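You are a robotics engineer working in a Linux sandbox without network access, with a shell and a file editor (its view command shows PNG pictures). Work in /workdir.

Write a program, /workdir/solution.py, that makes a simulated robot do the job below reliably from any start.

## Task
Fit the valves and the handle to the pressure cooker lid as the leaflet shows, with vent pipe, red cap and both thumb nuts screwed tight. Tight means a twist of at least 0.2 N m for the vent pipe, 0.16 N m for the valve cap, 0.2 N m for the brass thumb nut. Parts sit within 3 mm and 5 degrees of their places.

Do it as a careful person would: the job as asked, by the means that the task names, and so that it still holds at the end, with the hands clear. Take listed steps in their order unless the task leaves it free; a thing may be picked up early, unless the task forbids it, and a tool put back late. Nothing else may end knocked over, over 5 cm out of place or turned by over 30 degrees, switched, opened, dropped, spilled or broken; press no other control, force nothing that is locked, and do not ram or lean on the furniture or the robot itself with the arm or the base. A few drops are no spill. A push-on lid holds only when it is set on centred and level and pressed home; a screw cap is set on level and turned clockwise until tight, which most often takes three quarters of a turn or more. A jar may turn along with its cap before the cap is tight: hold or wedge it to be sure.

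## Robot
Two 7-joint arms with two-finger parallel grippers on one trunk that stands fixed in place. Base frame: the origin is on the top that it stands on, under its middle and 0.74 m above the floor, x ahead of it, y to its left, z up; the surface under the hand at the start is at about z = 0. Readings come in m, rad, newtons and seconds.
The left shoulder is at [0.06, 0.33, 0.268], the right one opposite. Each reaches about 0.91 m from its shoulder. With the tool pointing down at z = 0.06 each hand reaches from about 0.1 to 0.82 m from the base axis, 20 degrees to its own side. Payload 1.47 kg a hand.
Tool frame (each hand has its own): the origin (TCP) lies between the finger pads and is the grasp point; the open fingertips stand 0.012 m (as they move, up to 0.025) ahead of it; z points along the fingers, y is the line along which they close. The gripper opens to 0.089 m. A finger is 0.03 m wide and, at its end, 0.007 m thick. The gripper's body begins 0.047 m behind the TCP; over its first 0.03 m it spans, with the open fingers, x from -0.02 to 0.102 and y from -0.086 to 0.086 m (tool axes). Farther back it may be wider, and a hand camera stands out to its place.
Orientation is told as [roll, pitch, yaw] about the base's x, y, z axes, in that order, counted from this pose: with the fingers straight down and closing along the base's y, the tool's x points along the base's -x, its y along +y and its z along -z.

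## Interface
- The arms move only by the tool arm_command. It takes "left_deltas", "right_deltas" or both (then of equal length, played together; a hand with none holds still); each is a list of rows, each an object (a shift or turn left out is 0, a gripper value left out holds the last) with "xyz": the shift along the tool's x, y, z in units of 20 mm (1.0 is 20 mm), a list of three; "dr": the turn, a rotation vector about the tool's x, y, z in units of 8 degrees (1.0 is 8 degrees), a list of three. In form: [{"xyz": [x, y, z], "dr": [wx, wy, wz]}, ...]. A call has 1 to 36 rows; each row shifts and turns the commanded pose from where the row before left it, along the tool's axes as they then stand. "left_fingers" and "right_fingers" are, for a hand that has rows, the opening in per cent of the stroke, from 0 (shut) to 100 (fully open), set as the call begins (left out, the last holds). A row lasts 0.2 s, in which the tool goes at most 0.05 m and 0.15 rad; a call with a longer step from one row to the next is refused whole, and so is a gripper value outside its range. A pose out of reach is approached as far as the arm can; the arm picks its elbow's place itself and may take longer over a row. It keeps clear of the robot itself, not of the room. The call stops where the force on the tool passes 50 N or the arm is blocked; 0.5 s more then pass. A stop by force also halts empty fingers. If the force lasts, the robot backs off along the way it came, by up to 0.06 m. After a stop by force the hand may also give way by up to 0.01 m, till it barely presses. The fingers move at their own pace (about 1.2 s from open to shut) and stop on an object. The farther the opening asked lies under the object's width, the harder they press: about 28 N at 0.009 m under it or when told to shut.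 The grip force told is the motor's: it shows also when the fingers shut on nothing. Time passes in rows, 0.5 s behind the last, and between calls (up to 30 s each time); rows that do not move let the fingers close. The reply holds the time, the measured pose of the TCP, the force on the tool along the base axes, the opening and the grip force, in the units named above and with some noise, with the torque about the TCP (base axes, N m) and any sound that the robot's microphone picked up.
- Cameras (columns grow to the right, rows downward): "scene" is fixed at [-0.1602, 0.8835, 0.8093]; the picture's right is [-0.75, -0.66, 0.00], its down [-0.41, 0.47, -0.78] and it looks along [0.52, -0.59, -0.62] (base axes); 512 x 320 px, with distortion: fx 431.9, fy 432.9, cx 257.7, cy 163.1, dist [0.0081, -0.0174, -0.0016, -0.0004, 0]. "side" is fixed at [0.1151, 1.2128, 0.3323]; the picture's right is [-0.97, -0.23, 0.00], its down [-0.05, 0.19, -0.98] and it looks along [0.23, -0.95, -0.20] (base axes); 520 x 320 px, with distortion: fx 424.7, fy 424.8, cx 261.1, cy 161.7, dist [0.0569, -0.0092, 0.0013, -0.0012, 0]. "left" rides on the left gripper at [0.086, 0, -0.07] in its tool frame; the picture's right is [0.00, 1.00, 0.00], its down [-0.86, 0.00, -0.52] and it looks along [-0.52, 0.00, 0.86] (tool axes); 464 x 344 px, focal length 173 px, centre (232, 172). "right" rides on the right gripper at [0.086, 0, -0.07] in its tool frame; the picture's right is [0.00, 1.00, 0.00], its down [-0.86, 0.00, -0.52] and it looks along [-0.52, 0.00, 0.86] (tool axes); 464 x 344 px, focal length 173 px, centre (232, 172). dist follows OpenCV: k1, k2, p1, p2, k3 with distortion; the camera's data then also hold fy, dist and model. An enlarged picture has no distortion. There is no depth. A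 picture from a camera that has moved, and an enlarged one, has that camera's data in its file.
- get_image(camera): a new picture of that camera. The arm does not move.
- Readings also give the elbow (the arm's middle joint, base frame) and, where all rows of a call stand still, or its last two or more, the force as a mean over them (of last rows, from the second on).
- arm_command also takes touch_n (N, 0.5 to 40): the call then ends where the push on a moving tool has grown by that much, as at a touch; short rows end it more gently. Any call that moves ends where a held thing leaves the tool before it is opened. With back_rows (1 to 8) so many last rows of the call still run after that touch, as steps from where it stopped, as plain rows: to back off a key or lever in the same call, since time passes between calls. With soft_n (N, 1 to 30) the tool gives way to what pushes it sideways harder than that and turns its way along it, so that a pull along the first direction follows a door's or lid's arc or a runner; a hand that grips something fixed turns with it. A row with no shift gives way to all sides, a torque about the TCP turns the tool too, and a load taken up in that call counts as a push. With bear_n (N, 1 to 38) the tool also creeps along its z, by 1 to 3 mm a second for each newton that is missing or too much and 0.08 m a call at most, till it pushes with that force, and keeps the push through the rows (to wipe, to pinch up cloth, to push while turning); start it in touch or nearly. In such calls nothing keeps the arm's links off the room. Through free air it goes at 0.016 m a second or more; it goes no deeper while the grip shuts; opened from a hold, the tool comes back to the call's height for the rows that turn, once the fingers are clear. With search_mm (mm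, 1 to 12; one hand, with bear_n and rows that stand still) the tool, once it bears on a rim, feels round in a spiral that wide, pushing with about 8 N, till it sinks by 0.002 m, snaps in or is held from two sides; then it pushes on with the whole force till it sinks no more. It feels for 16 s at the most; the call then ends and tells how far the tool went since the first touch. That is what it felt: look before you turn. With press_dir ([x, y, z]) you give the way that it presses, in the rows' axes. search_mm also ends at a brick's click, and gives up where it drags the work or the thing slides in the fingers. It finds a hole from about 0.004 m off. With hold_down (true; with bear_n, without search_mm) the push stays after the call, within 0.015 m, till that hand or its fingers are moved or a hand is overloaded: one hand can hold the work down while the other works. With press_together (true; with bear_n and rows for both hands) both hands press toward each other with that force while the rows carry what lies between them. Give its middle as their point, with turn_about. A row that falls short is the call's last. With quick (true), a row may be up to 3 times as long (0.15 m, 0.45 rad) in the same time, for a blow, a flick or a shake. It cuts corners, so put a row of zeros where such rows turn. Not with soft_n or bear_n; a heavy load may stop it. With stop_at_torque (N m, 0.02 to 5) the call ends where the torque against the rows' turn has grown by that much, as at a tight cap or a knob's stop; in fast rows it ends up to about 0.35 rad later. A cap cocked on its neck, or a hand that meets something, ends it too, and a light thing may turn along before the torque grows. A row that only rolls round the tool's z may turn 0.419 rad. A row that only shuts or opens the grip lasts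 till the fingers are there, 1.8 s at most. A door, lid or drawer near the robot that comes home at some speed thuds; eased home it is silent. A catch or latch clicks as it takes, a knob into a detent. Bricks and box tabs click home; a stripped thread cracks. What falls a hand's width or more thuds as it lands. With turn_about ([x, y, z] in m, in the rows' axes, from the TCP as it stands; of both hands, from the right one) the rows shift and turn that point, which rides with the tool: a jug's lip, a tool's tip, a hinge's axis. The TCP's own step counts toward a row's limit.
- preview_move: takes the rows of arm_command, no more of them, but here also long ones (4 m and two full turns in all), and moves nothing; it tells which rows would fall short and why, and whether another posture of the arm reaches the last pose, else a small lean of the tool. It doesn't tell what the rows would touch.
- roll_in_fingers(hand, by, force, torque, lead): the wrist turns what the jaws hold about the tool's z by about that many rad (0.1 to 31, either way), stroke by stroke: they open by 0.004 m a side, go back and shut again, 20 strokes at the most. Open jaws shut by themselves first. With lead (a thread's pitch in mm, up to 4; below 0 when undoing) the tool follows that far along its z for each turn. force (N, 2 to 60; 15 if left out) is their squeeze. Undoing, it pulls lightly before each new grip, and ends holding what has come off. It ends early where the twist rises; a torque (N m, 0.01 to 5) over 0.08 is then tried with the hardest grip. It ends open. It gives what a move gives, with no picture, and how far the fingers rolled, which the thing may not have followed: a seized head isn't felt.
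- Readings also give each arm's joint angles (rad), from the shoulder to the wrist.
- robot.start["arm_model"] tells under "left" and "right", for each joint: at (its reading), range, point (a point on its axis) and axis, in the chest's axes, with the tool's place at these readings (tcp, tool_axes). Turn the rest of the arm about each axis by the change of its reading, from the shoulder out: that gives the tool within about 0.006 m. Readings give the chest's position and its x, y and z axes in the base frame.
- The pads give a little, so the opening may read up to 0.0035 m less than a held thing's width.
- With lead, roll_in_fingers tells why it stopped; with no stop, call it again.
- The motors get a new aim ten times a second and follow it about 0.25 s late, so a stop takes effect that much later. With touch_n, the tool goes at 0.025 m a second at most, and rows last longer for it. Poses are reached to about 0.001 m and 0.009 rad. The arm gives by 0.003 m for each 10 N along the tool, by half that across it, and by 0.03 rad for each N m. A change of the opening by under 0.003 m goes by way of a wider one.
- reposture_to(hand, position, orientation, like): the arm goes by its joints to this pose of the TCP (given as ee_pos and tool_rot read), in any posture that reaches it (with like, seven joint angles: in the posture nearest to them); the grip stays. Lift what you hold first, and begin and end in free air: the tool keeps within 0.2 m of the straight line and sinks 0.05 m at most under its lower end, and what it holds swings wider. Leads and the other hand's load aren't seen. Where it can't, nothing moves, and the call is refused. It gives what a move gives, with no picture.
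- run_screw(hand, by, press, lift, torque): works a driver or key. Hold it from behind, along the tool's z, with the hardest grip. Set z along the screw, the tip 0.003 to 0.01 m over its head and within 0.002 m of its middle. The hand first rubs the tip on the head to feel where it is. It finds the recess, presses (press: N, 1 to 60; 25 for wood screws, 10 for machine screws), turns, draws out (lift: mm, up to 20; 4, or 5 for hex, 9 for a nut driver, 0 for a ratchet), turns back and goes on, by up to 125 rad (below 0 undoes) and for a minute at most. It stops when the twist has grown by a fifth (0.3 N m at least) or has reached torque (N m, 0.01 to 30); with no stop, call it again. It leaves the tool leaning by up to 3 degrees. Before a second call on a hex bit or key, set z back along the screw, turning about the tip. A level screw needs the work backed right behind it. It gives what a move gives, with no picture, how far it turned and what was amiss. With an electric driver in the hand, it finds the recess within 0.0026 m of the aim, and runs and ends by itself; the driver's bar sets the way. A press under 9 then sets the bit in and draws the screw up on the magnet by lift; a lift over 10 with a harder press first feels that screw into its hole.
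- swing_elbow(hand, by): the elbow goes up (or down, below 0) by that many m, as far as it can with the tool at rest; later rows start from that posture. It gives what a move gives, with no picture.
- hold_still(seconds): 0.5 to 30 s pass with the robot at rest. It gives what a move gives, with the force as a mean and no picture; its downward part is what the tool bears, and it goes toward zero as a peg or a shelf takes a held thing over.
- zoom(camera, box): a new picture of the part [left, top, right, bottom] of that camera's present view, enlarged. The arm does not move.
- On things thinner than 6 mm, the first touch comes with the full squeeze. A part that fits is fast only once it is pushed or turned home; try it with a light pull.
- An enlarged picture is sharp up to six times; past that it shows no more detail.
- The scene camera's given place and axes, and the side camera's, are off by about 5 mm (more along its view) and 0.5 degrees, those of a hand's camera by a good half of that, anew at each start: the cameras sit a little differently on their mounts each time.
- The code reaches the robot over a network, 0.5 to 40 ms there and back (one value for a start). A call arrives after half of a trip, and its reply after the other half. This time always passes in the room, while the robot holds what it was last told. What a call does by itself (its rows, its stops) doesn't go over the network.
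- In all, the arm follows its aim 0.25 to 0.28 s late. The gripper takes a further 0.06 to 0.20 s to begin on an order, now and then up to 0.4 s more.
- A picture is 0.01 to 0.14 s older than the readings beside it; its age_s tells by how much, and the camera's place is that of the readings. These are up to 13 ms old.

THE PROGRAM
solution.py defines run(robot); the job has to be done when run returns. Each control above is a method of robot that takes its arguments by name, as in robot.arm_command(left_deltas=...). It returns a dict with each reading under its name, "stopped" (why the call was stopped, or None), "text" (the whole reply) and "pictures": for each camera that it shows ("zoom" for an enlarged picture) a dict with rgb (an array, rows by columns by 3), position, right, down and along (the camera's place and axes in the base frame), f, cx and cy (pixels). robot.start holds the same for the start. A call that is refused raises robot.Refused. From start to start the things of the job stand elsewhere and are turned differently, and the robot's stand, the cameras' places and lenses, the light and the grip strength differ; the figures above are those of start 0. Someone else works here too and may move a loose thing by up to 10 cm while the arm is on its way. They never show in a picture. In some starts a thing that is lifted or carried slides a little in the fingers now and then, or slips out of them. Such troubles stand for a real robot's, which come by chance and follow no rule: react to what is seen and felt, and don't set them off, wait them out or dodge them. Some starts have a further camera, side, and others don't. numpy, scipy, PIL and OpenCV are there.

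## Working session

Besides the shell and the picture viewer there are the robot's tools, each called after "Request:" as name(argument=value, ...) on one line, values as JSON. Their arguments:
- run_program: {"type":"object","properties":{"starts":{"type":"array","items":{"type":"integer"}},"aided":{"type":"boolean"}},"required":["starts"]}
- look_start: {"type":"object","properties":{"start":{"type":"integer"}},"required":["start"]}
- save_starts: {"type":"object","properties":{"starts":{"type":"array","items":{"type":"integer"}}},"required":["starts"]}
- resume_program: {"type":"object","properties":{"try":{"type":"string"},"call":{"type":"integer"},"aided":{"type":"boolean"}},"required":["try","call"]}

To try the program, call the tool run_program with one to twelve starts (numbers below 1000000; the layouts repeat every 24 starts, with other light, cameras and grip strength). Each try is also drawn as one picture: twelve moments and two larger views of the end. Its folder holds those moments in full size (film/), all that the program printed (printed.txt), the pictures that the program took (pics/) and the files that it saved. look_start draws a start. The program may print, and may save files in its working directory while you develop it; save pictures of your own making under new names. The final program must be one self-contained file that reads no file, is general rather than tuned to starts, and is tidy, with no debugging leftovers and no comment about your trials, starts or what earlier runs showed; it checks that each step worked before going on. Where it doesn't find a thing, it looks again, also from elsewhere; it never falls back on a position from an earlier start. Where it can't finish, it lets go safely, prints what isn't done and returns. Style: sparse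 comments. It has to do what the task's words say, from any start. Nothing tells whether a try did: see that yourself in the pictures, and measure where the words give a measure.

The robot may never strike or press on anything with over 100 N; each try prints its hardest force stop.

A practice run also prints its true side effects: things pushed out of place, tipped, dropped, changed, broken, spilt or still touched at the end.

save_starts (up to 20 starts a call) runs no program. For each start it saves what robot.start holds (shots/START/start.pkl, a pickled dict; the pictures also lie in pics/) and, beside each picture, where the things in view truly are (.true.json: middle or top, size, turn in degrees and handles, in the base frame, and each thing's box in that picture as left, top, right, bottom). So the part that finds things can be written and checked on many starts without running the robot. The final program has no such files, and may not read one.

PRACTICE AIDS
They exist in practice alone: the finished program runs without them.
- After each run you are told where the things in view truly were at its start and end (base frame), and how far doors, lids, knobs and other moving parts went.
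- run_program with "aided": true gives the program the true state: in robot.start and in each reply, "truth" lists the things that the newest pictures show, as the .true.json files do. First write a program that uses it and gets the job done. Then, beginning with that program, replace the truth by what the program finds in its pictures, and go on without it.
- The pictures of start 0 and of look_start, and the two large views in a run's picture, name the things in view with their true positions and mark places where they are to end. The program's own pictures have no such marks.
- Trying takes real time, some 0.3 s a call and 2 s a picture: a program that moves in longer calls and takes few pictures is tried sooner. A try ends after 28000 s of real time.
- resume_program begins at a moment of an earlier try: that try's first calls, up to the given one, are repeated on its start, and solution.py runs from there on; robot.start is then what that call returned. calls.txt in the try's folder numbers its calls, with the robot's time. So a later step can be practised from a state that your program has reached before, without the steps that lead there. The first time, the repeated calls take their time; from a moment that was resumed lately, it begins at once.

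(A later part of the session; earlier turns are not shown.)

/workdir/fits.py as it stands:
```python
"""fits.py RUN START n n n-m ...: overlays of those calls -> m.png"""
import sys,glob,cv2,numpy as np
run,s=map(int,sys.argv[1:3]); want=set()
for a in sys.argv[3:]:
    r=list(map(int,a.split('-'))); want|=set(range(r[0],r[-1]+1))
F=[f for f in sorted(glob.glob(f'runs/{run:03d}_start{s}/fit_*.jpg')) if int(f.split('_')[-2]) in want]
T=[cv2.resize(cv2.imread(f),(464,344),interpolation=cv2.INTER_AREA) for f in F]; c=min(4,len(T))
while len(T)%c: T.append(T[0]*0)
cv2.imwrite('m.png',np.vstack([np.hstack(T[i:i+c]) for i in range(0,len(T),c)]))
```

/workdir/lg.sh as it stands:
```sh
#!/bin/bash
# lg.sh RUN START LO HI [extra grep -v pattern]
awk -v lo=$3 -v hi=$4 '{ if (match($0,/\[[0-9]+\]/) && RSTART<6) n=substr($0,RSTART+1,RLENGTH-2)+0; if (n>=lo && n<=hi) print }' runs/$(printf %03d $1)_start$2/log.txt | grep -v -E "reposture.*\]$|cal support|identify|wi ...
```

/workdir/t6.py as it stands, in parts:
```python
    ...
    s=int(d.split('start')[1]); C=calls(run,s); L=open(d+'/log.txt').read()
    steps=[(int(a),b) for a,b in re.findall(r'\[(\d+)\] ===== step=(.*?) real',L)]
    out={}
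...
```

Request:
run_program(starts=[200,201,202,203,204,205,206,207,208,209,210,211])

```text
start 200: the program ran to its end; ended at 1999 s after 1109 calls; force stops 0; side effects: none; picture: runs/035_start200/film.png
truly, at the start (base frame, m): cooker lid middle [0.401, -0.125, 0.03], turned 137.0 degrees; fibre washer middle [0.536, -0.374, 0.018], turned -47.0 degrees; pressure weight middle [0.425, -0.454, 0.019], turned 166.0 degrees; valve plunger middle [0.592, -0.22, 0.011], turned 169.0 degrees; lid handle middle [0.171, 0.042, 0.025], turned 165.0 degrees; vent pipe middle [0.551, -0.243, 0.02], turned 151.0 degrees; valve cap middle [0.509, -0.448, 0.024], turned -94.0 degrees; brass thumb nut middle [0.161, -0.288, 0.008], turned 3.0 degrees; brass thumb nut middle [0.094, -0.191, 0.008], turned -56.0 degrees; leaflet middle [0.601, 0.067, 0.133], turned -44.0 degrees; valve parts board middle [0.546, -0.427, 0.01], turned -47.0 degrees
truly, at the end (base frame, m): cooker lid middle [0.401, -0.125, 0.03], turned 137.0 degrees; fibre washer middle [0.536, -0.374, 0.018], turned -47.0 degrees; pressure weight middle [0.425, -0.454, 0.019], turned 166.0 degrees; valve plunger middle [0.592, -0.22, 0.011], turned 169.0 degrees; lid handle middle [0.315, 0.169, 0.014], turned 88.0 degrees; vent pipe middle [0.551, -0.243, 0.02], turned 151.0 degrees; valve cap middle [0.509, -0.448, 0.024], turned -94.0 degrees; brass thumb nut middle [0.161, -0.288, 0.008], turned 3.0 degrees; brass thumb nut middle [0.094, -0.191, 0.008], turned -56.0 degrees; leaflet middle [0.617, 0.056, 0.133], turned -46.0 degrees

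start 201: the program ran to its end; ended at 1254 s after 666 calls; force stops 0; side effects: none; picture: runs/035_start201/film.png
truly, at the start (base frame, m): cooker lid middle [0.416, -0.148, 0.03], turned 131.0 degrees; fibre washer middle [0.551, -0.418, 0.018], turned -73.0 degrees; pressure weight middle [0.633, -0.211, 0.019], turned 58.0 degrees; valve plunger middle [0.688, -0.288, 0.011], turned 75.0 degrees; lid handle middle [0.174, 0.03, 0.025], turned -49.0 degrees; vent pipe middle [0.617, -0.284, 0.02], turned -123.0 degrees; valve cap middle [0.26, -0.338, 0.016], turned -121.0 degrees; brass thumb nut middle [0.32, 0.109, 0.008], turned 58.0 degrees; brass thumb nut middle [0.15, -0.071, 0.008], turned 165.0 degrees; leaflet middle [0.632, 0.042, 0.133], turned -47.0 degrees; valve parts board middle [0.537, -0.47, 0.01], turned -73.0 degrees
truly, at the end (base frame, m): cooker lid middle [0.416, -0.148, 0.03], turned 131.0 degrees; fibre washer middle [0.551, -0.418, 0.018], turned -73.0 degrees; pressure weight middle [0.633, -0.211, 0.019], turned 58.0 degrees; valve plunger middle [0.688, -0.288, 0.011], turned 75.0 degrees; lid handle middle [0.104, 0.131, 0.014], turned -96.0 degrees; vent pipe middle [0.617, -0.284, 0.02], turned -123.0 degrees; valve cap middle [0.26, -0.338, 0.016], turned -121.0 degrees; brass thumb nut middle [0.32, 0.109, 0.008], turned 58.0 degrees; brass thumb nut middle [0.15, -0.071, 0.008], turned 165.0 degrees

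start 202: the program ran to its end; ended at 211 s after 127 calls; force stops 0; side effects: cl handle is still touched; picture: runs/035_start202/film.png
truly, at the start (base frame, m): cooker lid middle [0.379, -0.161, 0.03], turned 132.0 degrees; fibre washer middle [0.538, -0.392, 0.018], turned -50.0 degrees; pressure weight middle [0.692, -0.365, 0.019], turned 161.0 degrees; valve plunger middle [0.372, -0.441, 0.011], turned 147.0 degrees; lid handle middle [0.117, 0.154, 0.025], turned 112.0 degrees; vent pipe middle [0.63, -0.241, 0.02], turned -143.0 degrees; valve cap middle [0.587, -0.329, 0.016], turned 15.0 degrees; brass thumb nut middle [0.17, -0.254, 0.008], turned -55.0 degrees; brass thumb nut middle [0.21, -0.056, 0.008], turned 63.0 degrees; leaflet middle [0.682, -0.033, 0.133], turned -38.0 degrees; valve parts board middle [0.546, -0.444, 0.01], turned -50.0 degrees
truly, at the end (base frame, m): cooker lid middle [0.379, -0.161, 0.03], turned 132.0 degrees; fibre washer middle [0.538, -0.392, 0.018], turned -50.0 degrees; pressure weight middle [0.692, -0.365, 0.019], turned 161.0 degrees; valve plunger middle [0.372, -0.441, 0.011], turned 147.0 degrees; lid handle middle [0.297, 0.159, 0.066], turned 30.0 degrees; vent pipe middle [0.63, -0.241, 0.02], turned -143.0 degrees; valve cap middle [0.587, -0.329, 0.016], turned 15.0 degrees; brass thumb nut middle [0.17, -0.254, 0.008], turned -55.0 degrees; brass thumb nut middle [0.21, -0.056, 0.008], turned 63.0 degrees; valve parts board middle [0.546, -0.444, 0.01], turned -50.0 degrees; leaflet middle [0.682, -0.033, 0.133], turned -38.0 degrees

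start 203: the program ran to its end; ended at 276 s after 188 calls; force stops 0; side effects: none; picture: runs/035_start203/film.png
truly, at the start (base frame, m): cooker lid middle [0.383, -0.163, 0.03], turned 132.0 degrees; fibre washer middle [0.529, -0.395, 0.018], turned -50.0 degrees; pressure weight middle [0.741, -0.384, 0.019], turned -103.0 degrees; valve plunger middle [0.523, -0.309, 0.011], turned -115.0 degrees; lid handle middle [0.137, 0.029, 0.025], turned -46.0 degrees; vent pipe middle [0.604, -0.264, 0.02], turned -164.0 degrees; valve cap middle [0.638, -0.389, 0.016], turned 22.0 degrees; brass thumb nut middle [0.157, -0.234, 0.008], turned -2.0 degrees; brass thumb nut middle [0.298, 0.056, 0.008], turned -39.0 degrees; leaflet middle [0.607, 0.06, 0.133], turned -42.0 degrees; valve parts board middle [0.536, -0.448, 0.01], turned -50.0 degrees
truly, at the end (base frame, m): cooker lid middle [0.383, -0.163, 0.03], turned 132.0 degrees; fibre washer middle [0.529, -0.395, 0.018], turned -50.0 degrees; pressure weight middle [0.741, -0.384, 0.019], turned -103.0 degrees; valve plunger middle [0.523, -0.309, 0.011], turned -115.0 degrees; lid handle middle [0.159, 0.14, 0.025], turned -120.0 degrees; vent pipe middle [0.604, -0.264, 0.02], turned -164.0 degrees; valve cap middle [0.638, -0.389, 0.016], turned 22.0 degrees; brass thumb nut middle [0.157, -0.234, 0.008], turned -2.0 degrees; brass thumb nut middle [0.298, 0.056, 0.008], turned -39.0 degrees; leaflet middle [0.607, 0.06, 0.133], turned -42.0 degrees

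start 204: the program ran to its end; ended at 634 s after 350 calls; force stops 0; side effects: none; picture: runs/035_start204/film.png
truly, at the start (base frame, m): cooker lid middle [0.394, -0.17, 0.03], turned 133.0 degrees; fibre washer middle [0.626, -0.348, 0.018], turned -51.0 degrees; pressure weight middle [0.662, -0.218, 0.019], turned -95.0 degrees; valve plunger middle [0.399, -0.455, 0.011], turned -80.0 degrees; lid handle middle [0.092, 0.151, 0.025], turned 99.0 degrees; vent pipe middle [0.597, -0.253, 0.02], turned -177.0 degrees; valve cap middle [0.262, -0.307, 0.016], turned 67.0 degrees; brass thumb nut middle [0.294, 0.083, 0.008], turned -86.0 degrees; brass thumb nut middle [0.096, -0.139, 0.008], turned -166.0 degrees; leaflet middle [0.664, 0.003, 0.133], turned -49.0 degrees; valve parts board middle [0.633, -0.401, 0.01], turned -51.0 degrees
truly, at the end (base frame, m): cooker lid middle [0.394, -0.17, 0.03], turned 133.0 degrees; fibre washer middle [0.626, -0.348, 0.018], turned -51.0 degrees; pressure weight middle [0.662, -0.218, 0.019], turned -95.0 degrees; valve plunger middle [0.399, -0.455, 0.011], turned -80.0 degrees; lid handle middle [0.341, 0.24, 0.025], turned 60.0 degrees; vent pipe middle [0.597, -0.253, 0.02], turned -177.0 degrees; valve cap middle [0.262, -0.307, 0.016], turned 67.0 degrees; brass thumb nut middle [0.294, 0.083, 0.008], turned -86.0 degrees; brass thumb nut middle [0.096, -0.139, 0.008], turned -166.0 degrees; leaflet middle [0.664, 0.003, 0.133], turned -49.0 degrees

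start 205: the program ran to its end; ended at 279 s after 181 calls; force stops 0; side effects: none; picture: runs/035_start205/film.png
truly, at the start (base frame, m): cooker lid middle [0.347, -0.129, 0.03], turned 136.0 degrees; fibre washer middle [0.449, -0.371, 0.018], turned -79.0 degrees; pressure weight middle [0.63, -0.275, 0.019], turned 20.0 degrees; valve plunger middle [0.542, -0.212, 0.011], turned 110.0 degrees; lid handle middle [0.1, 0.128, 0.025], turned 124.0 degrees; vent pipe middle [0.695, -0.345, 0.02], turned 52.0 degrees; valve cap middle [0.566, -0.305, 0.016], turned -97.0 degrees; brass thumb nut middle [0.247, 0.09, 0.008], turned -107.0 degrees; brass thumb nut middle [0.073, -0.201, 0.008], turned 159.0 degrees; leaflet middle [0.571, 0.067, 0.133], turned -45.0 degrees; valve parts board middle [0.431, -0.421, 0.01], turned -79.0 degrees
truly, at the end (base frame, m): cooker lid middle [0.347, -0.129, 0.03], turned 136.0 degrees; fibre washer middle [0.449, -0.371, 0.018], turned -79.0 degrees; pressure weight middle [0.63, -0.275, 0.019], turned 20.0 degrees; valve plunger middle [0.542, -0.212, 0.011], turned 110.0 degrees; lid handle middle [0.337, 0.288, 0.025], turned 60.0 degrees; vent pipe middle [0.695, -0.345, 0.02], turned 52.0 degrees; valve cap middle [0.566, -0.305, 0.016], turned -97.0 degrees; brass thumb nut middle [0.247, 0.09, 0.008], turned -107.0 degrees; brass thumb nut middle [0.073, -0.201, 0.008], turned 159.0 degrees; leaflet middle [0.571, 0.067, 0.133], turned -45.0 degrees

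start 206: the program ran to its end; ended at 970 s after 560 calls; force stops 0; side effects: none; picture: runs/035_start206/film.png
truly, at the start (base frame, m): cooker lid middle [0.405, -0.138, 0.03], turned 137.0 degrees; fibre washer middle [0.501, -0.409, 0.018], turned -78.0 degrees; pressure weight middle [0.605, -0.214, 0.019], turned 55.0 degrees; valve plunger middle [0.653, -0.467, 0.011], turned -150.0 degrees; lid handle middle [0.131, 0.097, 0.025], turned 120.0 degrees; vent pipe middle [0.713, -0.448, 0.02], turned 43.0 degrees; valve cap middle [0.544, -0.349, 0.016], turned -125.0 degrees; brass thumb nut middle [0.229, -0.327, 0.008], turned 95.0 degrees; brass thumb nut middle [0.186, -0.066, 0.008], turned -17.0 degrees; valve parts board middle [0.483, -0.459, 0.01], turned -78.0 degrees; leaflet middle [0.627, 0.051, 0.133], turned -46.0 degrees
truly, at the end (base frame, m): cooker lid middle [0.405, -0.138, 0.03], turned 137.0 degrees; fibre washer middle [0.501, -0.409, 0.018], turned -78.0 degrees; pressure weight middle [0.605, -0.214, 0.019], turned 55.0 degrees; valve plunger middle [0.653, -0.467, 0.011], turned -150.0 degrees; lid handle middle [0.121, 0.166, 0.014], turned -159.0 degrees; vent pipe middle [0.713, -0.448, 0.02], turned 43.0 degrees; valve cap middle [0.544, -0.349, 0.016], turned -125.0 degrees; brass thumb nut middle [0.229, -0.327, 0.008], turned 95.0 degrees; brass thumb nut middle [0.186, -0.066, 0.008], turned -17.0 degrees

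start 207: the program ran to its end; ended at 969 s after 543 calls; force stops 0; side effects: none; picture: runs/035_start207/film.png
truly, at the start (base frame, m): cooker lid middle [0.408, -0.182, 0.03], turned 139.0 degrees; fibre washer middle [0.545, -0.381, 0.018], turned -52.0 degrees; pressure weight middle [0.445, -0.544, 0.019], turned 72.0 degrees; valve plunger middle [0.635, -0.225, 0.011], turned 91.0 degrees; lid handle middle [0.313, 0.033, 0.025], turned 44.0 degrees; vent pipe middle [0.481, -0.458, 0.023], turned -108.0 degrees; valve cap middle [0.627, -0.52, 0.016], turned -50.0 degrees; brass thumb nut middle [0.133, 0.042, 0.008], turned -140.0 degrees; brass thumb nut middle [0.184, -0.31, 0.008], turned -118.0 degrees; leaflet middle [0.67, -0.001, 0.133], turned -49.0 degrees; valve parts board middle [0.551, -0.433, 0.01], turned -52.0 degrees
truly, at the end (base frame, m): cooker lid middle [0.408, -0.182, 0.03], turned 139.0 degrees; fibre washer middle [0.545, -0.381, 0.018], turned -52.0 degrees; pressure weight middle [0.445, -0.544, 0.019], turned 72.0 degrees; valve plunger middle [0.635, -0.225, 0.011], turned 91.0 degrees; lid handle middle [0.3, 0.18, 0.025], turned -75.0 degrees; vent pipe middle [0.481, -0.458, 0.023], turned -108.0 degrees; valve cap middle [0.627, -0.52, 0.016], turned -50.0 degrees; brass thumb nut middle [0.133, 0.042, 0.008], turned -140.0 degrees; brass thumb nut middle [0.184, -0.31, 0.008], turned -118.0 degrees; leaflet middle [0.67, -0.001, 0.133], turned -49.0 degrees

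start 208: the program ran to its end; ended at 122 s after 87 calls; force stops 0; side effects: cl handle is still touched; picture: runs/035_start208/film.png
truly, at the start (base frame, m): cooker lid middle [0.384, -0.158, 0.03], turned 56.0 degrees; fibre washer middle [0.453, -0.439, 0.018], turned -23.0 degrees; pressure weight middle [0.596, -0.27, 0.019], turned 171.0 degrees; valve plunger middle [0.271, -0.332, 0.011], turned -97.0 degrees; lid handle middle [0.292, 0.058, 0.025], turned 47.0 degrees; vent pipe middle [0.612, -0.418, 0.02], turned -86.0 degrees; valve cap middle [0.666, -0.385, 0.016], turned -84.0 degrees; brass thumb nut middle [0.217, 0.08, 0.008], turned 114.0 degrees; brass thumb nut middle [0.113, 0.026, 0.008], turned -117.0 degrees; valve parts board middle [0.484, -0.482, 0.01], turned -23.0 degrees; leaflet middle [0.609, 0.074, 0.133], turned -46.0 degrees
truly, at the end (base frame, m): cooker lid middle [0.384, -0.158, 0.03], turned 56.0 degrees; fibre washer middle [0.453, -0.439, 0.018], turned -23.0 degrees; pressure weight middle [0.596, -0.27, 0.019], turned 171.0 degrees; valve plunger middle [0.271, -0.332, 0.011], turned -97.0 degrees; lid handle middle [0.291, 0.056, 0.096], turned 47.0 degrees; vent pipe middle [0.612, -0.418, 0.02], turned -86.0 degrees; valve cap middle [0.666, -0.385, 0.016], turned -84.0 degrees; brass thumb nut middle [0.217, 0.08, 0.008], turned 114.0 degrees; brass thumb nut middle [0.113, 0.026, 0.008], turned -117.0 degrees; leaflet middle [0.609, 0.074, 0.133], turned -46.0 degrees

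start 209: the program ran to its end; ended at 129 s after 90 calls; force stops 0; side effects: cl handle is still touched; picture: runs/035_start209/film.png
truly, at the start (base frame, m): cooker lid middle [0.321, -0.252, 0.03], turned 140.0 degrees; fibre washer middle [0.545, -0.384, 0.018], turned -52.0 degrees; pressure weight middle [0.458, -0.521, 0.019], turned 120.0 degrees; valve plunger middle [0.459, -0.346, 0.006], turned -140.0 degrees; lid handle middle [0.175, -0.009, 0.025], turned 37.0 degrees; vent pipe middle [0.535, -0.471, 0.028], turned -79.0 degrees; valve cap middle [0.482, -0.627, 0.016], turned 108.0 degrees; brass thumb nut middle [0.121, 0.032, 0.008], turned -107.0 degrees; brass thumb nut middle [0.06, -0.202, 0.008], turned -145.0 degrees; leaflet middle [0.53, -0.022, 0.133], turned -41.0 degrees; valve parts board middle [0.551, -0.437, 0.01], turned -52.0 degrees
truly, at the end (base frame, m): cooker lid middle [0.321, -0.252, 0.03], turned 140.0 degrees; pressure weight middle [0.458, -0.521, 0.019], turned 120.0 degrees; valve plunger middle [0.459, -0.346, 0.006], turned -140.0 degrees; lid handle middle [0.174, -0.008, 0.095], turned 38.0 degrees; vent pipe middle [0.535, -0.471, 0.028], turned -79.0 degrees; valve cap middle [0.482, -0.627, 0.016], turned 108.0 degrees; brass thumb nut middle [0.121, 0.032, 0.008], turned -107.0 degrees; brass thumb nut middle [0.06, -0.202, 0.008], turned -145.0 degrees; leaflet middle [0.53, -0.022, 0.133], turned -41.0 degrees

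start 210: the program ran to its end; ended at 628 s after 381 calls; force stops 0; side effects: none; picture: runs/035_start210/film.png
truly, at the start (base frame, m): cooker lid middle [0.329, -0.166, 0.03], turned 135.0 degrees; fibre washer middle [0.48, -0.408, 0.018], turned -73.0 degrees; pressure weight middle [0.52, -0.334, 0.019], turned -93.0 degrees; valve plunger middle [0.471, -0.309, 0.011], turned -7.0 degrees; lid handle middle [0.157, 0.111, 0.025], turned -56.0 degrees; vent pipe middle [0.19, -0.312, 0.02], turned 107.0 degrees; valve cap middle [0.566, -0.244, 0.016], turned -41.0 degrees; brass thumb nut middle [0.114, -0.217, 0.008], turned -138.0 degrees; brass thumb nut middle [0.18, -0.016, 0.008], turned 150.0 degrees; leaflet middle [0.546, 0.018, 0.133], turned -46.0 degrees; valve parts board middle [0.466, -0.459, 0.01], turned -73.0 degrees
truly, at the end (base frame, m): cooker lid middle [0.329, -0.166, 0.03], turned 135.0 degrees; fibre washer middle [0.48, -0.408, 0.018], turned -73.0 degrees; pressure weight middle [0.52, -0.334, 0.019], turned -93.0 degrees; valve plunger middle [0.471, -0.309, 0.011], turned -7.0 degrees; lid handle middle [0.66, -0.4, 0.025], turned 180.0 degrees; vent pipe middle [0.19, -0.312, 0.02], turned 107.0 degrees; valve cap middle [0.566, -0.244, 0.016], turned -41.0 degrees; brass thumb nut middle [0.114, -0.217, 0.008], turned -138.0 degrees; brass thumb nut middle [0.18, -0.016, 0.008], turned 150.0 degrees; valve parts board middle [0.466, -0.459, 0.01], turned -73.0 degrees; leaflet middle [0.546, 0.018, 0.133], turned -46.0 degrees

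start 211: the program ran to its end; ended at 503 s after 303 calls; force stops 0; side effects: none; picture: runs/035_start211/film.png
truly, at the start (base frame, m): cooker lid middle [0.352, 0.257, 0.03], turned 89.0 degrees; fibre washer middle [0.263, 0.04, 0.018], turned -96.0 degrees; pressure weight middle [0.031, 0.189, 0.019], turned 94.0 degrees; valve plunger middle [0.14, 0.108, 0.011], turned 45.0 degrees; lid handle middle [0.428, 0.515, 0.025], turned -17.0 degrees; vent pipe middle [0.098, 0.058, 0.02], turned -146.0 degrees; valve cap middle [0.248, -0.126, 0.016], turned 2.0 degrees; brass thumb nut middle [0.151, 0.451, 0.008], turned -41.0 degrees; brass thumb nut middle [0.231, 0.494, 0.008], turned 69.0 degrees; leaflet middle [0.626, 0.231, 0.133], turned -92.0 degrees; valve parts board middle [0.23, -0.002, 0.01], turned -96.0 degrees
truly, at the end (base frame, m): cooker lid middle [0.352, 0.257, 0.03], turned 89.0 degrees; fibre washer middle [0.263, 0.04, 0.018], turned -96.0 degrees; pressure weight middle [0.031, 0.189, 0.019], turned 94.0 degrees; valve plunger middle [0.14, 0.108, 0.011], turned 45.0 degrees; lid handle middle [0.4, 0.62, 0.025], turned -135.0 degrees; vent pipe middle [0.098, 0.058, 0.02], turned -146.0 degrees; valve cap middle [0.248, -0.126, 0.016], turned 2.0 degrees; brass thumb nut middle [0.151, 0.451, 0.008], turned -41.0 degrees; brass thumb nut middle [0.231, 0.494, 0.008], turned 69.0 degrees; leaflet middle [0.626, 0.231, 0.133], turned -92.0 degrees; valve parts board middle [0.23, -0.002, 0.01], turned -96.0 degrees
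```

```bash
cd /workdir; for f in runs/035_*/log.txt; do echo "== ${f:14:3}"; grep -E "=====|SETBACK|BLOCKED|Traceback|RIGHTED|GAVE|plan " $f | sed -E 's/ from=.*//; s/SETBACK why=//; s/ real=.*//; s/ place=.*direct/ D/; s/ place=.*/ P/; s/plan side=//; s/===== step=//; s/the handle/H/' | tr -d '\n' | cut -c1-1500; echo; done
```

```text
== 200
 [78] drop handle [91] right cost=0.19 D [120] right handle [130] right cost=4.65 P [167] right cost=4.41 P [200] right cost=7.03 P [212] BLOCKED  [243] right cost=4.39 P [283] right cost=5.43 P [299] BLOCKED  [320] H can't be brought into a good hold [340] right cost=4.58 P [379] right cost=4.41 P [413] right cost=5.39 P [428] H has slipped [442] right cost=5.46 P [458] BLOCKED  [485] right cost=4.66 P [525] right cost=7.13 P [547] BLOCKED  [580] right cost=5.07 P [595] H has slipped [620] right cost=4.35 P [649] right cost=5.59 P [687] right cost=4.47 P [718] right cost=5.29 P [756] right cost=0.65 D [773] RIGHTED kind=handle [781] drop handle [787] right cost=0.03 D [806] right handle [816] right cost=4.7 P [853] right cost=4.55 P [880] left cost=4.9 P [921] right cost=4.99 P [946] H has slipped [966] left cost=5.41 P [984] H has slipped [1001] left cost=5.51 P [1029] something is in the way where H was to be put down [1053] right cost=5.13 P [1092] right cost=4.41 P [1105] H has slipped [1105] GAVE UP why=H has slipped

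== 201
 [69] drop handle [76] right cost=0.08 D [95] right handle [115] right cost=4.65 P [137] H has slipped [168] right cost=4.79 P [187] H has slipped [202] right cost=4.69 P [236] right cost=4.63 P [267] right cost=4.99 P [275] H is not where it was [294] right cost=5.29 P [333] right cost=0.3 D [350] RIGHTED kind=handle [359] drop handle [366] right cost=0.38 D [387] right handle [397] right cost=4.68 P [432] H is not where it was [459] right cost=4.51 P [495] right cost=5.05 P [510] H has slipped [535] right cost=5.06 P [565] right cost=4.4 P [603] right cost=4.67 P [618] H has slipped [648] right cost=5.26 P [661] H has slipped [661] GAVE UP why=H has slipped

== 202
 [66] drop handle [75] right cost=1.62 D [81] H is not where it was [103] left cost=2.2 P [127] something is in the way where H was to be put down [127] GAVE UP why=something is in the way where H was to be put down [127] drop handle [127] H can't be found [127] no room to put H down [127] GAVE UP why=no room to put H down

== 203
 [64] drop handle [74] right cost=0.12 D [95] no toppling [106] right cost=0.38 D [126] no toppling [126] GAVE UP why=no toppling [126] drop handle [132] right cost=0.03 D [156] no toppling [166] right cost=0.43 D [188] no toppling [188] GAVE UP why=no toppling

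== 204
 [68] drop handle [78] right cost=1.46 P [113] right cost=0.1 D [144] right handle [154] right cost=4.76 P [189] right cost=0.08 D [201] RIGHTED kind=handle [209] drop handle [215] right cost=0.0 D [233] right handle [243] right cost=4.73 P [273] right cost=4.49 P [299] right cost=4.71 P [328] right cost=0.07 D [341] RIGHTED kind=handle

== 205
 [69] drop handle [76] right cost=0.43 D [103] no toppling [117] right cost=0.44 D [138] no toppling [138] GAVE UP why=no toppling [138] drop handle [144] right cost=0.38 D [165] no toppling [176] right cost=0.65 D [181] H is not where it was [181] GAVE UP why=H is not where it was

== 206
 [69] drop handle [77] right cost=0.04 D [100] right handle [110] right cost=4.69 P [121] the fingers met something beside H [145] right cost=7.07 P [173] right cost=7.22 P [210] right cost=5.7 P [249] right cost=6.02 P [285] right cost=4.55 P [314] H can't be brought into a good hold [325] right cost=5.31 P [361] right cost=0.25 D [380] RIGHTED kind=handle [388] drop handle [394] right cost=0.1 D [412] H has slipped [438] right cost=5.02 P [472] right cost=4.64 P [504] right cost=4.16 P [537] right cost=5.0 P [554] H has slipped [554] GAVE UP why=H has slipped

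== 207
 [68] drop handle [80] right cost=0.0 D [99] right handle [109] right cost=4.69 P [146] right cost=4.1 P [173] right cost=4.65 P [202] right cost=4.69 P [212] the fingers did not close on H [213] BLOCKED  [237] right cost=4.73 P [266] left cost=4.37 P [308] right cost=4.11 P [336] right cost=5.49 P [336] BLOCKED  [358] H has slipped [373] right cost=6.17 P [404] right cost=0.49 D [416] RIGHTED kind=handle [424] drop handle [430] right cost=0.0 D [449] right handle [459] right cost=4.66 P [488] right cost=0.08 D [503] H has slipped [519] right cost=0.47 D [534] RIGHTED kind=handle

== 208
 [66] drop handle [73] right cost=0.0 D [87] no room to put H down [87] no room to put H down [87] GAVE UP why=no room to put H down [87] drop handle [87] H can't be found [87] no room to put H down [87] GAVE UP why=no room to put H down

== 209
 [69] drop handle [75] left cost=0.27 D [90] no room to put H down [90] no room to put H down [90] GAVE UP why=no room to put H down [90] drop handle [90] H can't be found [90] no room to put H down [90] GAVE UP why=no room to put H down

== 210
 [60] drop handle [66] right cost=0.05 D [90] right handle [100] right cost=4.68 P [116] H has slipped [133] right cost=4.78 P [165] right cost=5.1 P [193] right cost=5.06 P [220] right cost=4.97 P [248] right cost=0.29 D [261] RIGHTED kind=handle [269] drop handle [275] right cost=0.0 D [294] right handle [304] right cost=4.68 P [332] right cost=0.0 D [345] H has slipped [361] right cost=0.35 D [373] RIGHTED kind=handle

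== 211
 [57] drop handle [63] left cost=0.05 D [81] right handle [91] left cost=4.65 P [96] H is not where it was [111] left cost=4.73 P [138] left cost=5.15 P [167] left cost=0.36 D [179] RIGHTED kind=handle [187] drop handle [193] left cost=0.0 D [211] right handle [227] left cost=4.67 P [255] left cost=4.61 P [281] left cost=0.0 D [293] RIGHTED kind=handle
```

```bash
cd /workdir; W=150 ./lg.sh 35 204 243 330 "settle"| grep -v "{} p=" | head -70; python3 fits.py 35 204 250-268 280-294 306-322
```

```text
 [243] examine handle merit=1.0 d=[-0.85 1.65 0. ] axis=[ 0.22 -0.98 0. ] views=2
 [243] examine 
 [243] plan side=right cost=4.73 place=[0.34 0.24 0. ]
 [244] t=443 r {'right_fingers': 31.4} p=[368.27 283.72 162.74] w=28.3 F=[0.0, 0.0, 0.2]
 [246] t=450 r {'touch_n': 5} p=[266.27 198.82 67.54] w=28.3 F=[0.2, 0.4, 0.1]
 [248] take handle support=0.76 d=[-0.87 -3.19 0. ] p=[306.88 212.32 15. ]
 [251] t=454 r {'touch_n': 4} p=[263.42 194.37 46.42] w=28.3 F=[-0.3, 0.8, 1.1]
 [254] t=457 r {'right_fingers': 0.0} p=[264.82 194.27 45.52] w=12.1 F=[0.1, -0.1, 0.6]
 [257] load support=0.81 free=[0 1] d=[ 2.4 0.65 -2.01] tilt=[ 0. 0. -0.]
 [263] load support=0.86 free=[0 1] d=[0.04 0.11 0. ] tilt=[ 0. 0. -0.]
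 [263] load support=0.85 free=[0 1 2 4] d=[-0.38 0.17 0.65] tilt=[0. 0.18 0. ]
 [264] t=472 r {'touch_n': 4} p=[336.66 185.24 41.33] w=12.1 F=[-0.4, -0.1, -1.2]
 [265] t=475 r {'touch_n': 2} p=[335.46 188.54 30.33] w=12.1 F=[0.7, 0.7, 1.2] STOP15 touch
 [266] t=476 r {'right_fingers': 21.4} p=[335.66 187.54 30.23] w=19.3 F=[0.2, -0.4, -0.5]
 [273] examine handle merit=0.93 d=[26.84 14.72 -9.81] axis=[0.89 0.46 0. ] views=2
 [273] examine 
 [273] plan side=right cost=4.49 place=[0.34 0.24 0. ]
 [275] t=510 r {'right_fingers': 31.4} p=[380.7 213.95 118.72] w=28.1 F=[-0.1, -0.2, -1.0]
 [276] t=512 r {'touch_n': 5} p=[381.9 213.55 68.32] w=28.1 F=[0.4, -1.6, 0.5]
 [278] take handle support=0.82 d=[1.25 0.62 0. ] p=[367.7 257.99 15. ]
 [280] t=516 r {'touch_n': 4} p=[383.17 214.71 48.61] w=28.1 F=[0.3, 0.1, -0.2]
 [281] t=517 r {'right_fingers': 0.0} p=[383.17 215.01 48.91] w=12.1 F=[0.3, -0.4, -0.8]
 [284] load support=0.8 free=[0 1] d=[ 0.27 -0.59 0.12] tilt=[ 0. -0. -0.]
 [289] load support=0.65 free=[0 1] d=[-0.03 1.69 -0. ] tilt=[0. 0. 0.]
 [289] load support=0.68 free=[0 1 2 4] d=[ 0.59 0.83 -0.86] tilt=[-0. 1.12 -0. ]
 [289] SLID shift=1.69 tilt=1.12
 [290] t=527 r {'touch_n': 4} p=[335.35 200.9 59.45] w=12.1 F=[0.0, 0.2, -0.7]
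 [291] t=530 r {'touch_n': 2} p=[335.15 201.1 48.75] w=12.1 F=[0.1, -0.3, 0.2] STOP14 touch
 [292] t=531 r {'right_fingers': 21.4} p=[335.15 201.1 48.65] w=19.4 F=[-0.4, -0.2, 0.4]
 [299] examine handle merit=0.97 d=[ 1.25 1.51 -0.45] axis=[ 0.49 -0.87 -0. ] views=2
 [299] examine 
 [299] plan side=right cost=4.71 place=[0.34 0.24 0. ]
 [301] t=561 r {'right_fingers': 31.4} p=[342.11 191.64 115.77] w=28.4 F=[-0.3, -0.3, 0.2]
 [302] t=563 r {'touch_n': 5} p=[343.11 191.14 67.47] w=28.4 F=[1.0, -1.0, 0.1]
 [304] take handle support=0.76 d=[-0.94 -1.85 0. ] p=[377.6 218.04 15. ]
 [306] t=567 r {'touch_n': 4} p=[341.03 188.4 46.02] w=28.4 F=[0.9, 1.6, 1.0]
 [309] t=570 r {'right_fingers': 0.0} p=[342.23 189.7 45.52] w=12.0 F=[0.7, -0.6, 0.1]
 [312] load support=0.8 free=[0 1] d=[ 2.49 0.63 -2.07] tilt=[0. 0. 0.]
 [318] load support=0.88 free=[0 1] d=[0.43 0.05 0. ] tilt=[-0. -0. 0.]
 [318] load support=0.87 free=[0 1 2 4] d=[0.16 0.02 0.32] tilt=[-0. -0.17 0. ]
 [319] t=582 r {'touch_n': 4} p=[335.91 186.72 41.73] w=12.0 F=[0.5, -0.4, 0.0]
 [320] t=585 r {'touch_n': 2} p=[335.41 186.02 30.13] w=12.0 F=[0.5, 0.0, 1.5] STOP14 touch
 [321] t=586 r {'right_fingers': 21.3} p=[335.31 185.92 30.03] w=19.0 F=[0.1, -0.5, -0.1]
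 [328] examine handle merit=1.15 d=[-2.44 0.74 -0.2 ] axis=[0. 0. 1.] views=2
 [328] examine 
 [328] plan side=right cost=0.07 place=direct
 [330] t=610 r {'right_fingers': 47.1} p=[336.12 241.84 127.86] w=42.3 F=[0.0, 0.1, -0.7]
```

View /workdir/m.png

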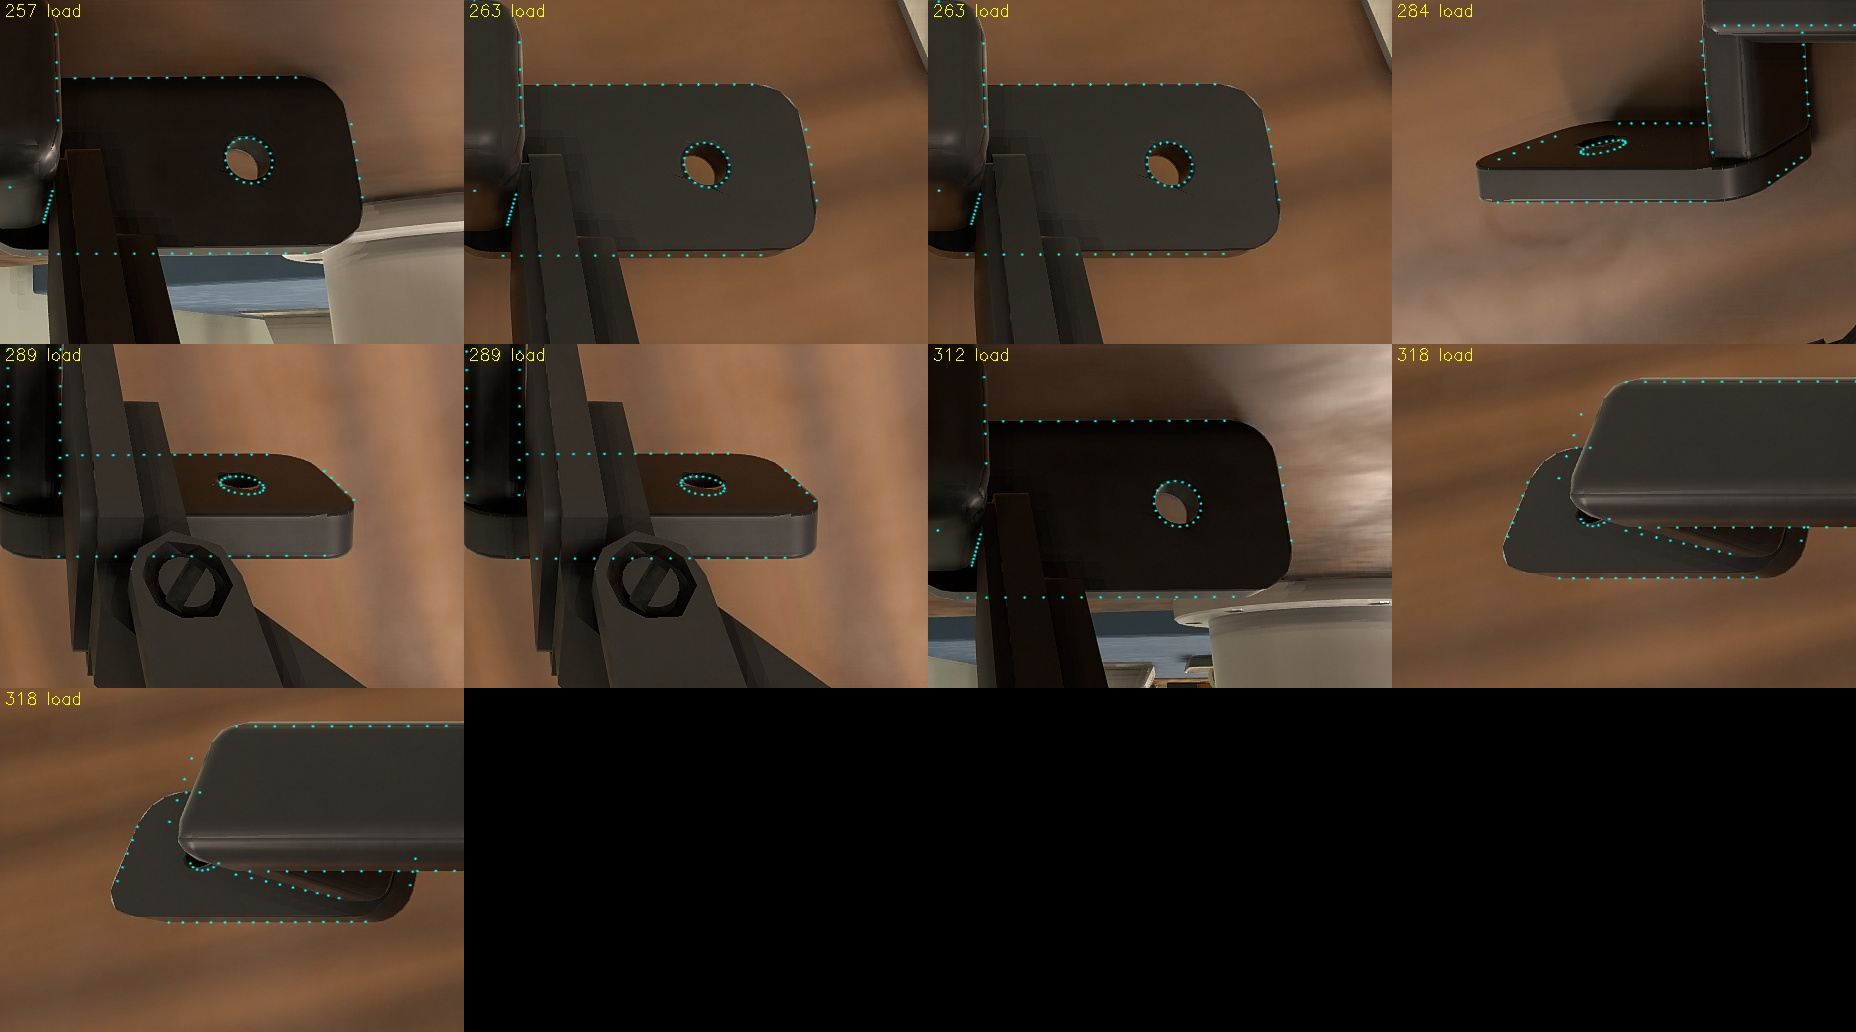

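```bash
cd /workdir; cat src/f_room.py; W=170 ./lg.sh 35 202 103 127 | tail -22; W=170 ./lg.sh 35 200 1015 1030
```

```text
# ---------------------------------------------------------------- what stands where

class Thing:
    def __init__(self, kind, pose):
        self.kind, self.pose = kind, pose
        self.shape = BOARD if kind == "board" else SHAPES[kind]
        self.snags = []  # closing lines along which the fingers have met something beside it

    @property
    def middle(self):
        return self.pose(self.shape.middle)


class Room:
    def __init__(self):
        self.map, self.views = TableMap(), []
        self.table, self.half, self.walls = Pose(), np.ones(2), []
        self.lid = self.leaflet = None
        self.loose, self.last_seen = [], {}
        self.keep_off = [np.zeros(3)]  # places near which nothing is put down
        self.on_lid = dict(ON_LID)

    def read_map(self):
        """Takes lid and leaflet from the map; tells whether they were plain to see."""
        if self.map.sure.sum() * self.map.CELL ** 2 < 0.1:
            return False
        lid_rating, lid = self.map.lid()
        fits = [(rating, self.fit_leaflet(guess)) for rating, guess in self.map.leaflets(lid)]
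        rated = [(rating + max(view.support(LEAFLET, fit) for view in self.views), fit) for rating, fit in fits]
        *_, (rival, _), (leaflet_rating, self.leaflet) = sorted(rated, key=lambda r: r[0])
        trace("map", lid=lid_rating, leaflets=sorted(r for r, _ in rated), p=self.leaflet.p * 1000)
        self.lid = Pose(lid)
        self.add_view()
        return min(lid_rating, leaflet_rating) > 1.5 and leaflet_rating > rival + 0.3

    def fit_leaflet(self, guess):
        fit = refine(self.views[-8:], LEAFLET, guess, np.array([0.02, 0.02, 0, 0, 0, 0.08]), reaches=(12, 8, 5, 3, 2))
        return fit if np.linalg.norm(fit.p - guess.p) < 0.04 else guess

    def add_view(self, view=None):
        """Brings leaflet and walls up to date; only the side that the leaflet faces is taken to be open."""
        if view:
            self.map.add(view)
            self.views.append(view)
        self.leaflet = self.fit_leaflet(self.leaflet)
        self.table, self.half = self.map.outline()
        self.walls = []
        for k, side in (0, -1), (0, 1), (1, -1), (1, 1):
            normal = side * self.table.R[:, k]
            behind = normal @ self.leaflet.R[:, 1]
            edge = max(normal @ self.table.p + self.half[k], 0.06 * normal[0] + 0.33 * abs(normal[1]) + 0.07)
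            if behind > -0.7:
                self.walls.append((normal, edge + (-0.005 if behind > 0.7 else 0.08)))

    def site(self, step, height=None):
        return self.lid @ Pose([*step.spot, LID.height + (step.rise if height is None else height)])

    def on_table(self, P, inset=0.0):
        return (np.abs(self.table.inverse()(P)[..., :2]) < self.half - inset).all(-1)

    def solids(self, skip=()):
        out = [(t.shape, t.pose) for t in self.loose if t not in skip]
        if self.lid:
            out += [(LID, self.lid)] + [(s, self.lid @ p) for name, (s, p) in self.on_lid.items() if name not in skip]
        return out

    def gap_to_things(self, balls, skip=()):
        """The gap from balls to the table and all on it but the leaflet."""
        gap = lowest(balls)
        if gap < 0.16:
            for shape, pose in self.solids(skip):
                near = np.linalg.norm(balls[:, :3] - pose(shape.middle), axis=1) - balls[:, 3] < shape.reach + gap
                if near.any():
                    gap = min(gap, (shape.distance((balls[near, :3] - pose.p) @ pose.R) - balls[near, 3]).min())
        return gap

    def gap_to_leaflet(self, balls):
        if self.leaflet is None:
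            return lowest(balls) - 0.19
        return (LEAFLET.distance(self.leaflet.inverse()(balls[:, :3])) - balls[:, 3]).min()

    def gap_to_walls(self, balls):
        return min([(offset - balls[:, :3] @ normal - balls[:, 3]).min() for normal, offset in self.walls] + [1.0])

    def from_lid(self, P):
        return np.linalg.norm((P - self.lid.p)[..., :2], axis=-1)

    def level(self, spot):
        """The height of what a part would rest on there."""
        out = self.from_lid(spot)
        if out < LID.radius:
            return np.interp(-out, -LID.profile[1:, 0], LID.profile[1:, 1])
        for board in (t for t in self.loose if t.kind == "board"):
            local = board.pose.inverse()(spot)[:2]
            under = ((local > BOARD.low[:, :2]) & (local < BOARD.high[:, :2])).all(1)
            if under.any():
                return BOARD.high[under, 2].max()
        return 0.0

    def levels(self, spot, kind):
        """The heights that a part seen about there may rest at."""
        levels, out = {self.level(spot)}, self.from_lid(spot)
        if abs(out - 0.135) < 0.03:
            levels |= {0.0, LID.height}
        if kind == "washer" and out > LID.radius:
            levels.add(WASHER_ON_BOARD[2])
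        return sorted(levels)

    def on_rib(self, washer):
        level = abs(washer.pose.p[2] - WASHER_ON_BOARD[2]) < 2.5 * MM and washer.pose.axis[2] > 0.999
        return level and self.from_lid(washer.middle) > LID.radius + 0.02

    def set_board(self, board):
        self.loose = [thing for thing in self.loose if thing.kind != "board"] + [board]

    def forget(self, thing):
        self.loose = [other for other in self.loose if other is not thing]
        self.last_seen[thing.kind] = thing.middle

    def free_spots(self, near, reach, shoulders, skip=()):
        """Places on the table with room round them; first those near a point and handy for one of the shoulders."""
        x, y = np.meshgrid(np.arange(0.1, 0.8, 0.02), np.arange(-0.8, 0.8, 0.02))
        spots = np.c_[x.ravel(), y.ravel(), np.zeros(x.size)]
        gap = np.min([shape.distance(pose.inverse()(spots + 0.004 * UP)) for shape, pose in self.solids(skip)], axis=0)
        apart = cdist(spots, self.keep_off).min(1) - min(reach, 0.045)
        free = (self.on_table(spots, reach + 0.07) & (gap > reach + 0.03) & (apart > 0.15)
                & (LEAFLET.distance(self.leaflet.inverse()(spots)) > reach + 0.06))
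        away = cdist(spots[:, :2], np.array(shoulders)[:, :2])
        cost = (np.linalg.norm((spots - near)[:, :2], axis=1) + 3 * np.maximum(0, reach + 0.07 - gap)
                + 2 * np.maximum(0, 0.25 - apart) + 5 * np.maximum(0, np.abs(away - 0.43) - 0.13).min(1))
        picked = []
        for spot in spots[free][np.argsort(cost[free])]:
            if all(np.linalg.norm(spot - other) > 0.07 for other in picked):
                picked.append(spot)
        return picked
 [103] examine handle merit=1.13 d=[-1.02 -1.06 0. ] axis=[-0. 0. 1.] views=2
 [103] examine 
 [103] plan side=left cost=2.2 place=[0.3 0.16 0. ]
 [104] t=182 l {'left_fingers': 47.1} p=[441.04 -52.52 300.18] w=41.5 F=[0.8, -0.5, 0.7]
 [111] t=194 l {'touch_n': 5} p=[ 68.14 186.08 85.28] w=41.5 F=[0.0, -0.3, -0.7]
 [113] take handle support=0.74 d=[ 0.38 -1.7 -0. ] p=[ 65.97 193.15 24.6 ]
 [114] t=196 l {} p=[ 69.63 185.62 77.97] w=41.5 F=[-0.7, -0.1, -0.9]
 [115] t=198 l {'touch_n': 4} p=[ 69.53 185.22 52.47] w=41.5 F=[-0.2, -0.2, 0.4]
 [116] t=200 l {'left_fingers': 0.0} p=[ 69.53 185.12 52.57] w=26.1 F=[1.1, 0.1, 0.1]
 [119] load support=0.19 free=[0 1] d=[ 1.26 -1.26 -1.4 ] tilt=[ 0. -0. -0.]
 [120] t=202 l {} p=[ 68.12 184.17 120.59] w=26.1 F=[-2.7, -1.4, -4.6]
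 [125] load support=0.32 free=[0 1] d=[8.48 1.34 0. ] tilt=[-0. 0. -0.]
 [125] load support=0.22 free=[0 1 2 4] d=[3.13 0.43 2.88] tilt=[-0. 4.77 -0. ]
 [125] SLID shift=8.59 tilt=4.77
 [126] t=210 l {'touch_n': 4} p=[292.7 156.26 92.19] w=26.1 F=[0.8, -0.2, -1.2] STOP3 touch
 [127] t=211 l {'touch_n': 2} p=[292.7 156.16 88.79] w=26.1 F=[0.4, 0.5, 0.0] STOP5 touch
 [127] SETBACK why=something is in the way where the handle was to be put down
 [127] GAVE UP why=something is in the way where the handle was to be put down
 [127] ===== step=drop handle real=412
 [127] SETBACK why=the handle can't be found
 [127] SETBACK why=no room to put the handle down
 [127] GAVE UP why=no room to put the handle down
 [1015] load support=0.79 free=[0 1] d=[ 1.51 -0.69 -1.27] tilt=[ 0. 0. -0.]
 [1016] t=1837 l {} p=[314.51 262.01 117.26] w=12.0 F=[0.6, 0.8, -0.5]
 [1027] load support=0.67 free=[0 1] d=[ 1.23 -0.13 0. ] tilt=[ 0. -0. 0.]
 [1027] load support=0.85 free=[0 1 2 4] d=[-0.42 0.1 0.53] tilt=[ 0. -4.11 -0. ]
 [1027] SLID shift=1.23 tilt=4.11
 [1028] t=1854 l {'touch_n': 4} p=[ 334.33 -407.3 88.23] w=12.0 F=[-0.6, 0.5, -0.3] left hand out of reach, approached as far as the arm can: row 5 (row 5: the arm is str
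 [1029] t=1862 l {'touch_n': 2} p=[ 316.43 -381.8 78.63] w=12.0 F=[-0.2, -0.7, -1.2]
 [1029] SETBACK why=something is in the way where the handle was to be put down
 [1030] t=1863 l {} p=[ 315.93 -379.7 111.93] w=12.0 F=[0.2, -1.2, -0.8] left hand out of reach, approached as far as the arm can: row 3 (row 3: the arm is stretched; sho
```

```bash
cd /workdir; W=170 ./lg.sh 35 202 66 103 | grep -v "{} p=" | tail -22;  W=200 ./lg.sh 35 202 120 125; python3 fits.py 35 202 75 81 103 113 119 125
```

```text
 [66] ===== step=drop handle real=168
 [75] examine handle merit=1.21 d=[-1.03 0.2 0. ] axis=[ 0. -0. 1.] views=2
 [75] examine 
 [75] plan side=right cost=1.62 place=direct
 [76] t=114 r {'right_fingers': 47.1} p=[193.42 102.97 172.35] w=41.4 F=[-0.6, 1.0, -0.2]
 [79] t=122 r {'touch_n': 5} p=[116.92 154.77 82.15] w=41.4 F=[-0.2, -0.2, -0.2]
 [81] take handle support=0.23 d=[-8.26 6.11 0. ] p=[108.08 161.1 24.6 ]
 [81] SETBACK why=the handle is not where it was
 [89] lid rim=0.89 support=0.86 p=[ 379.82 -160.62 0. ] yaw=132.39
 [103] examine handle merit=1.13 d=[-1.02 -1.06 0. ] axis=[-0. 0. 1.] views=2
 [103] examine 
 [103] plan side=left cost=2.2 place=[0.3 0.16 0. ]
 [120] t=202 l {} p=[ 68.12 184.17 120.59] w=26.1 F=[-2.7, -1.4, -4.6]
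 [125] load support=0.32 free=[0 1] d=[8.48 1.34 0. ] tilt=[-0. 0. -0.]
 [125] load support=0.22 free=[0 1 2 4] d=[3.13 0.43 2.88] tilt=[-0. 4.77 -0. ]
 [125] SLID shift=8.59 tilt=4.77
```

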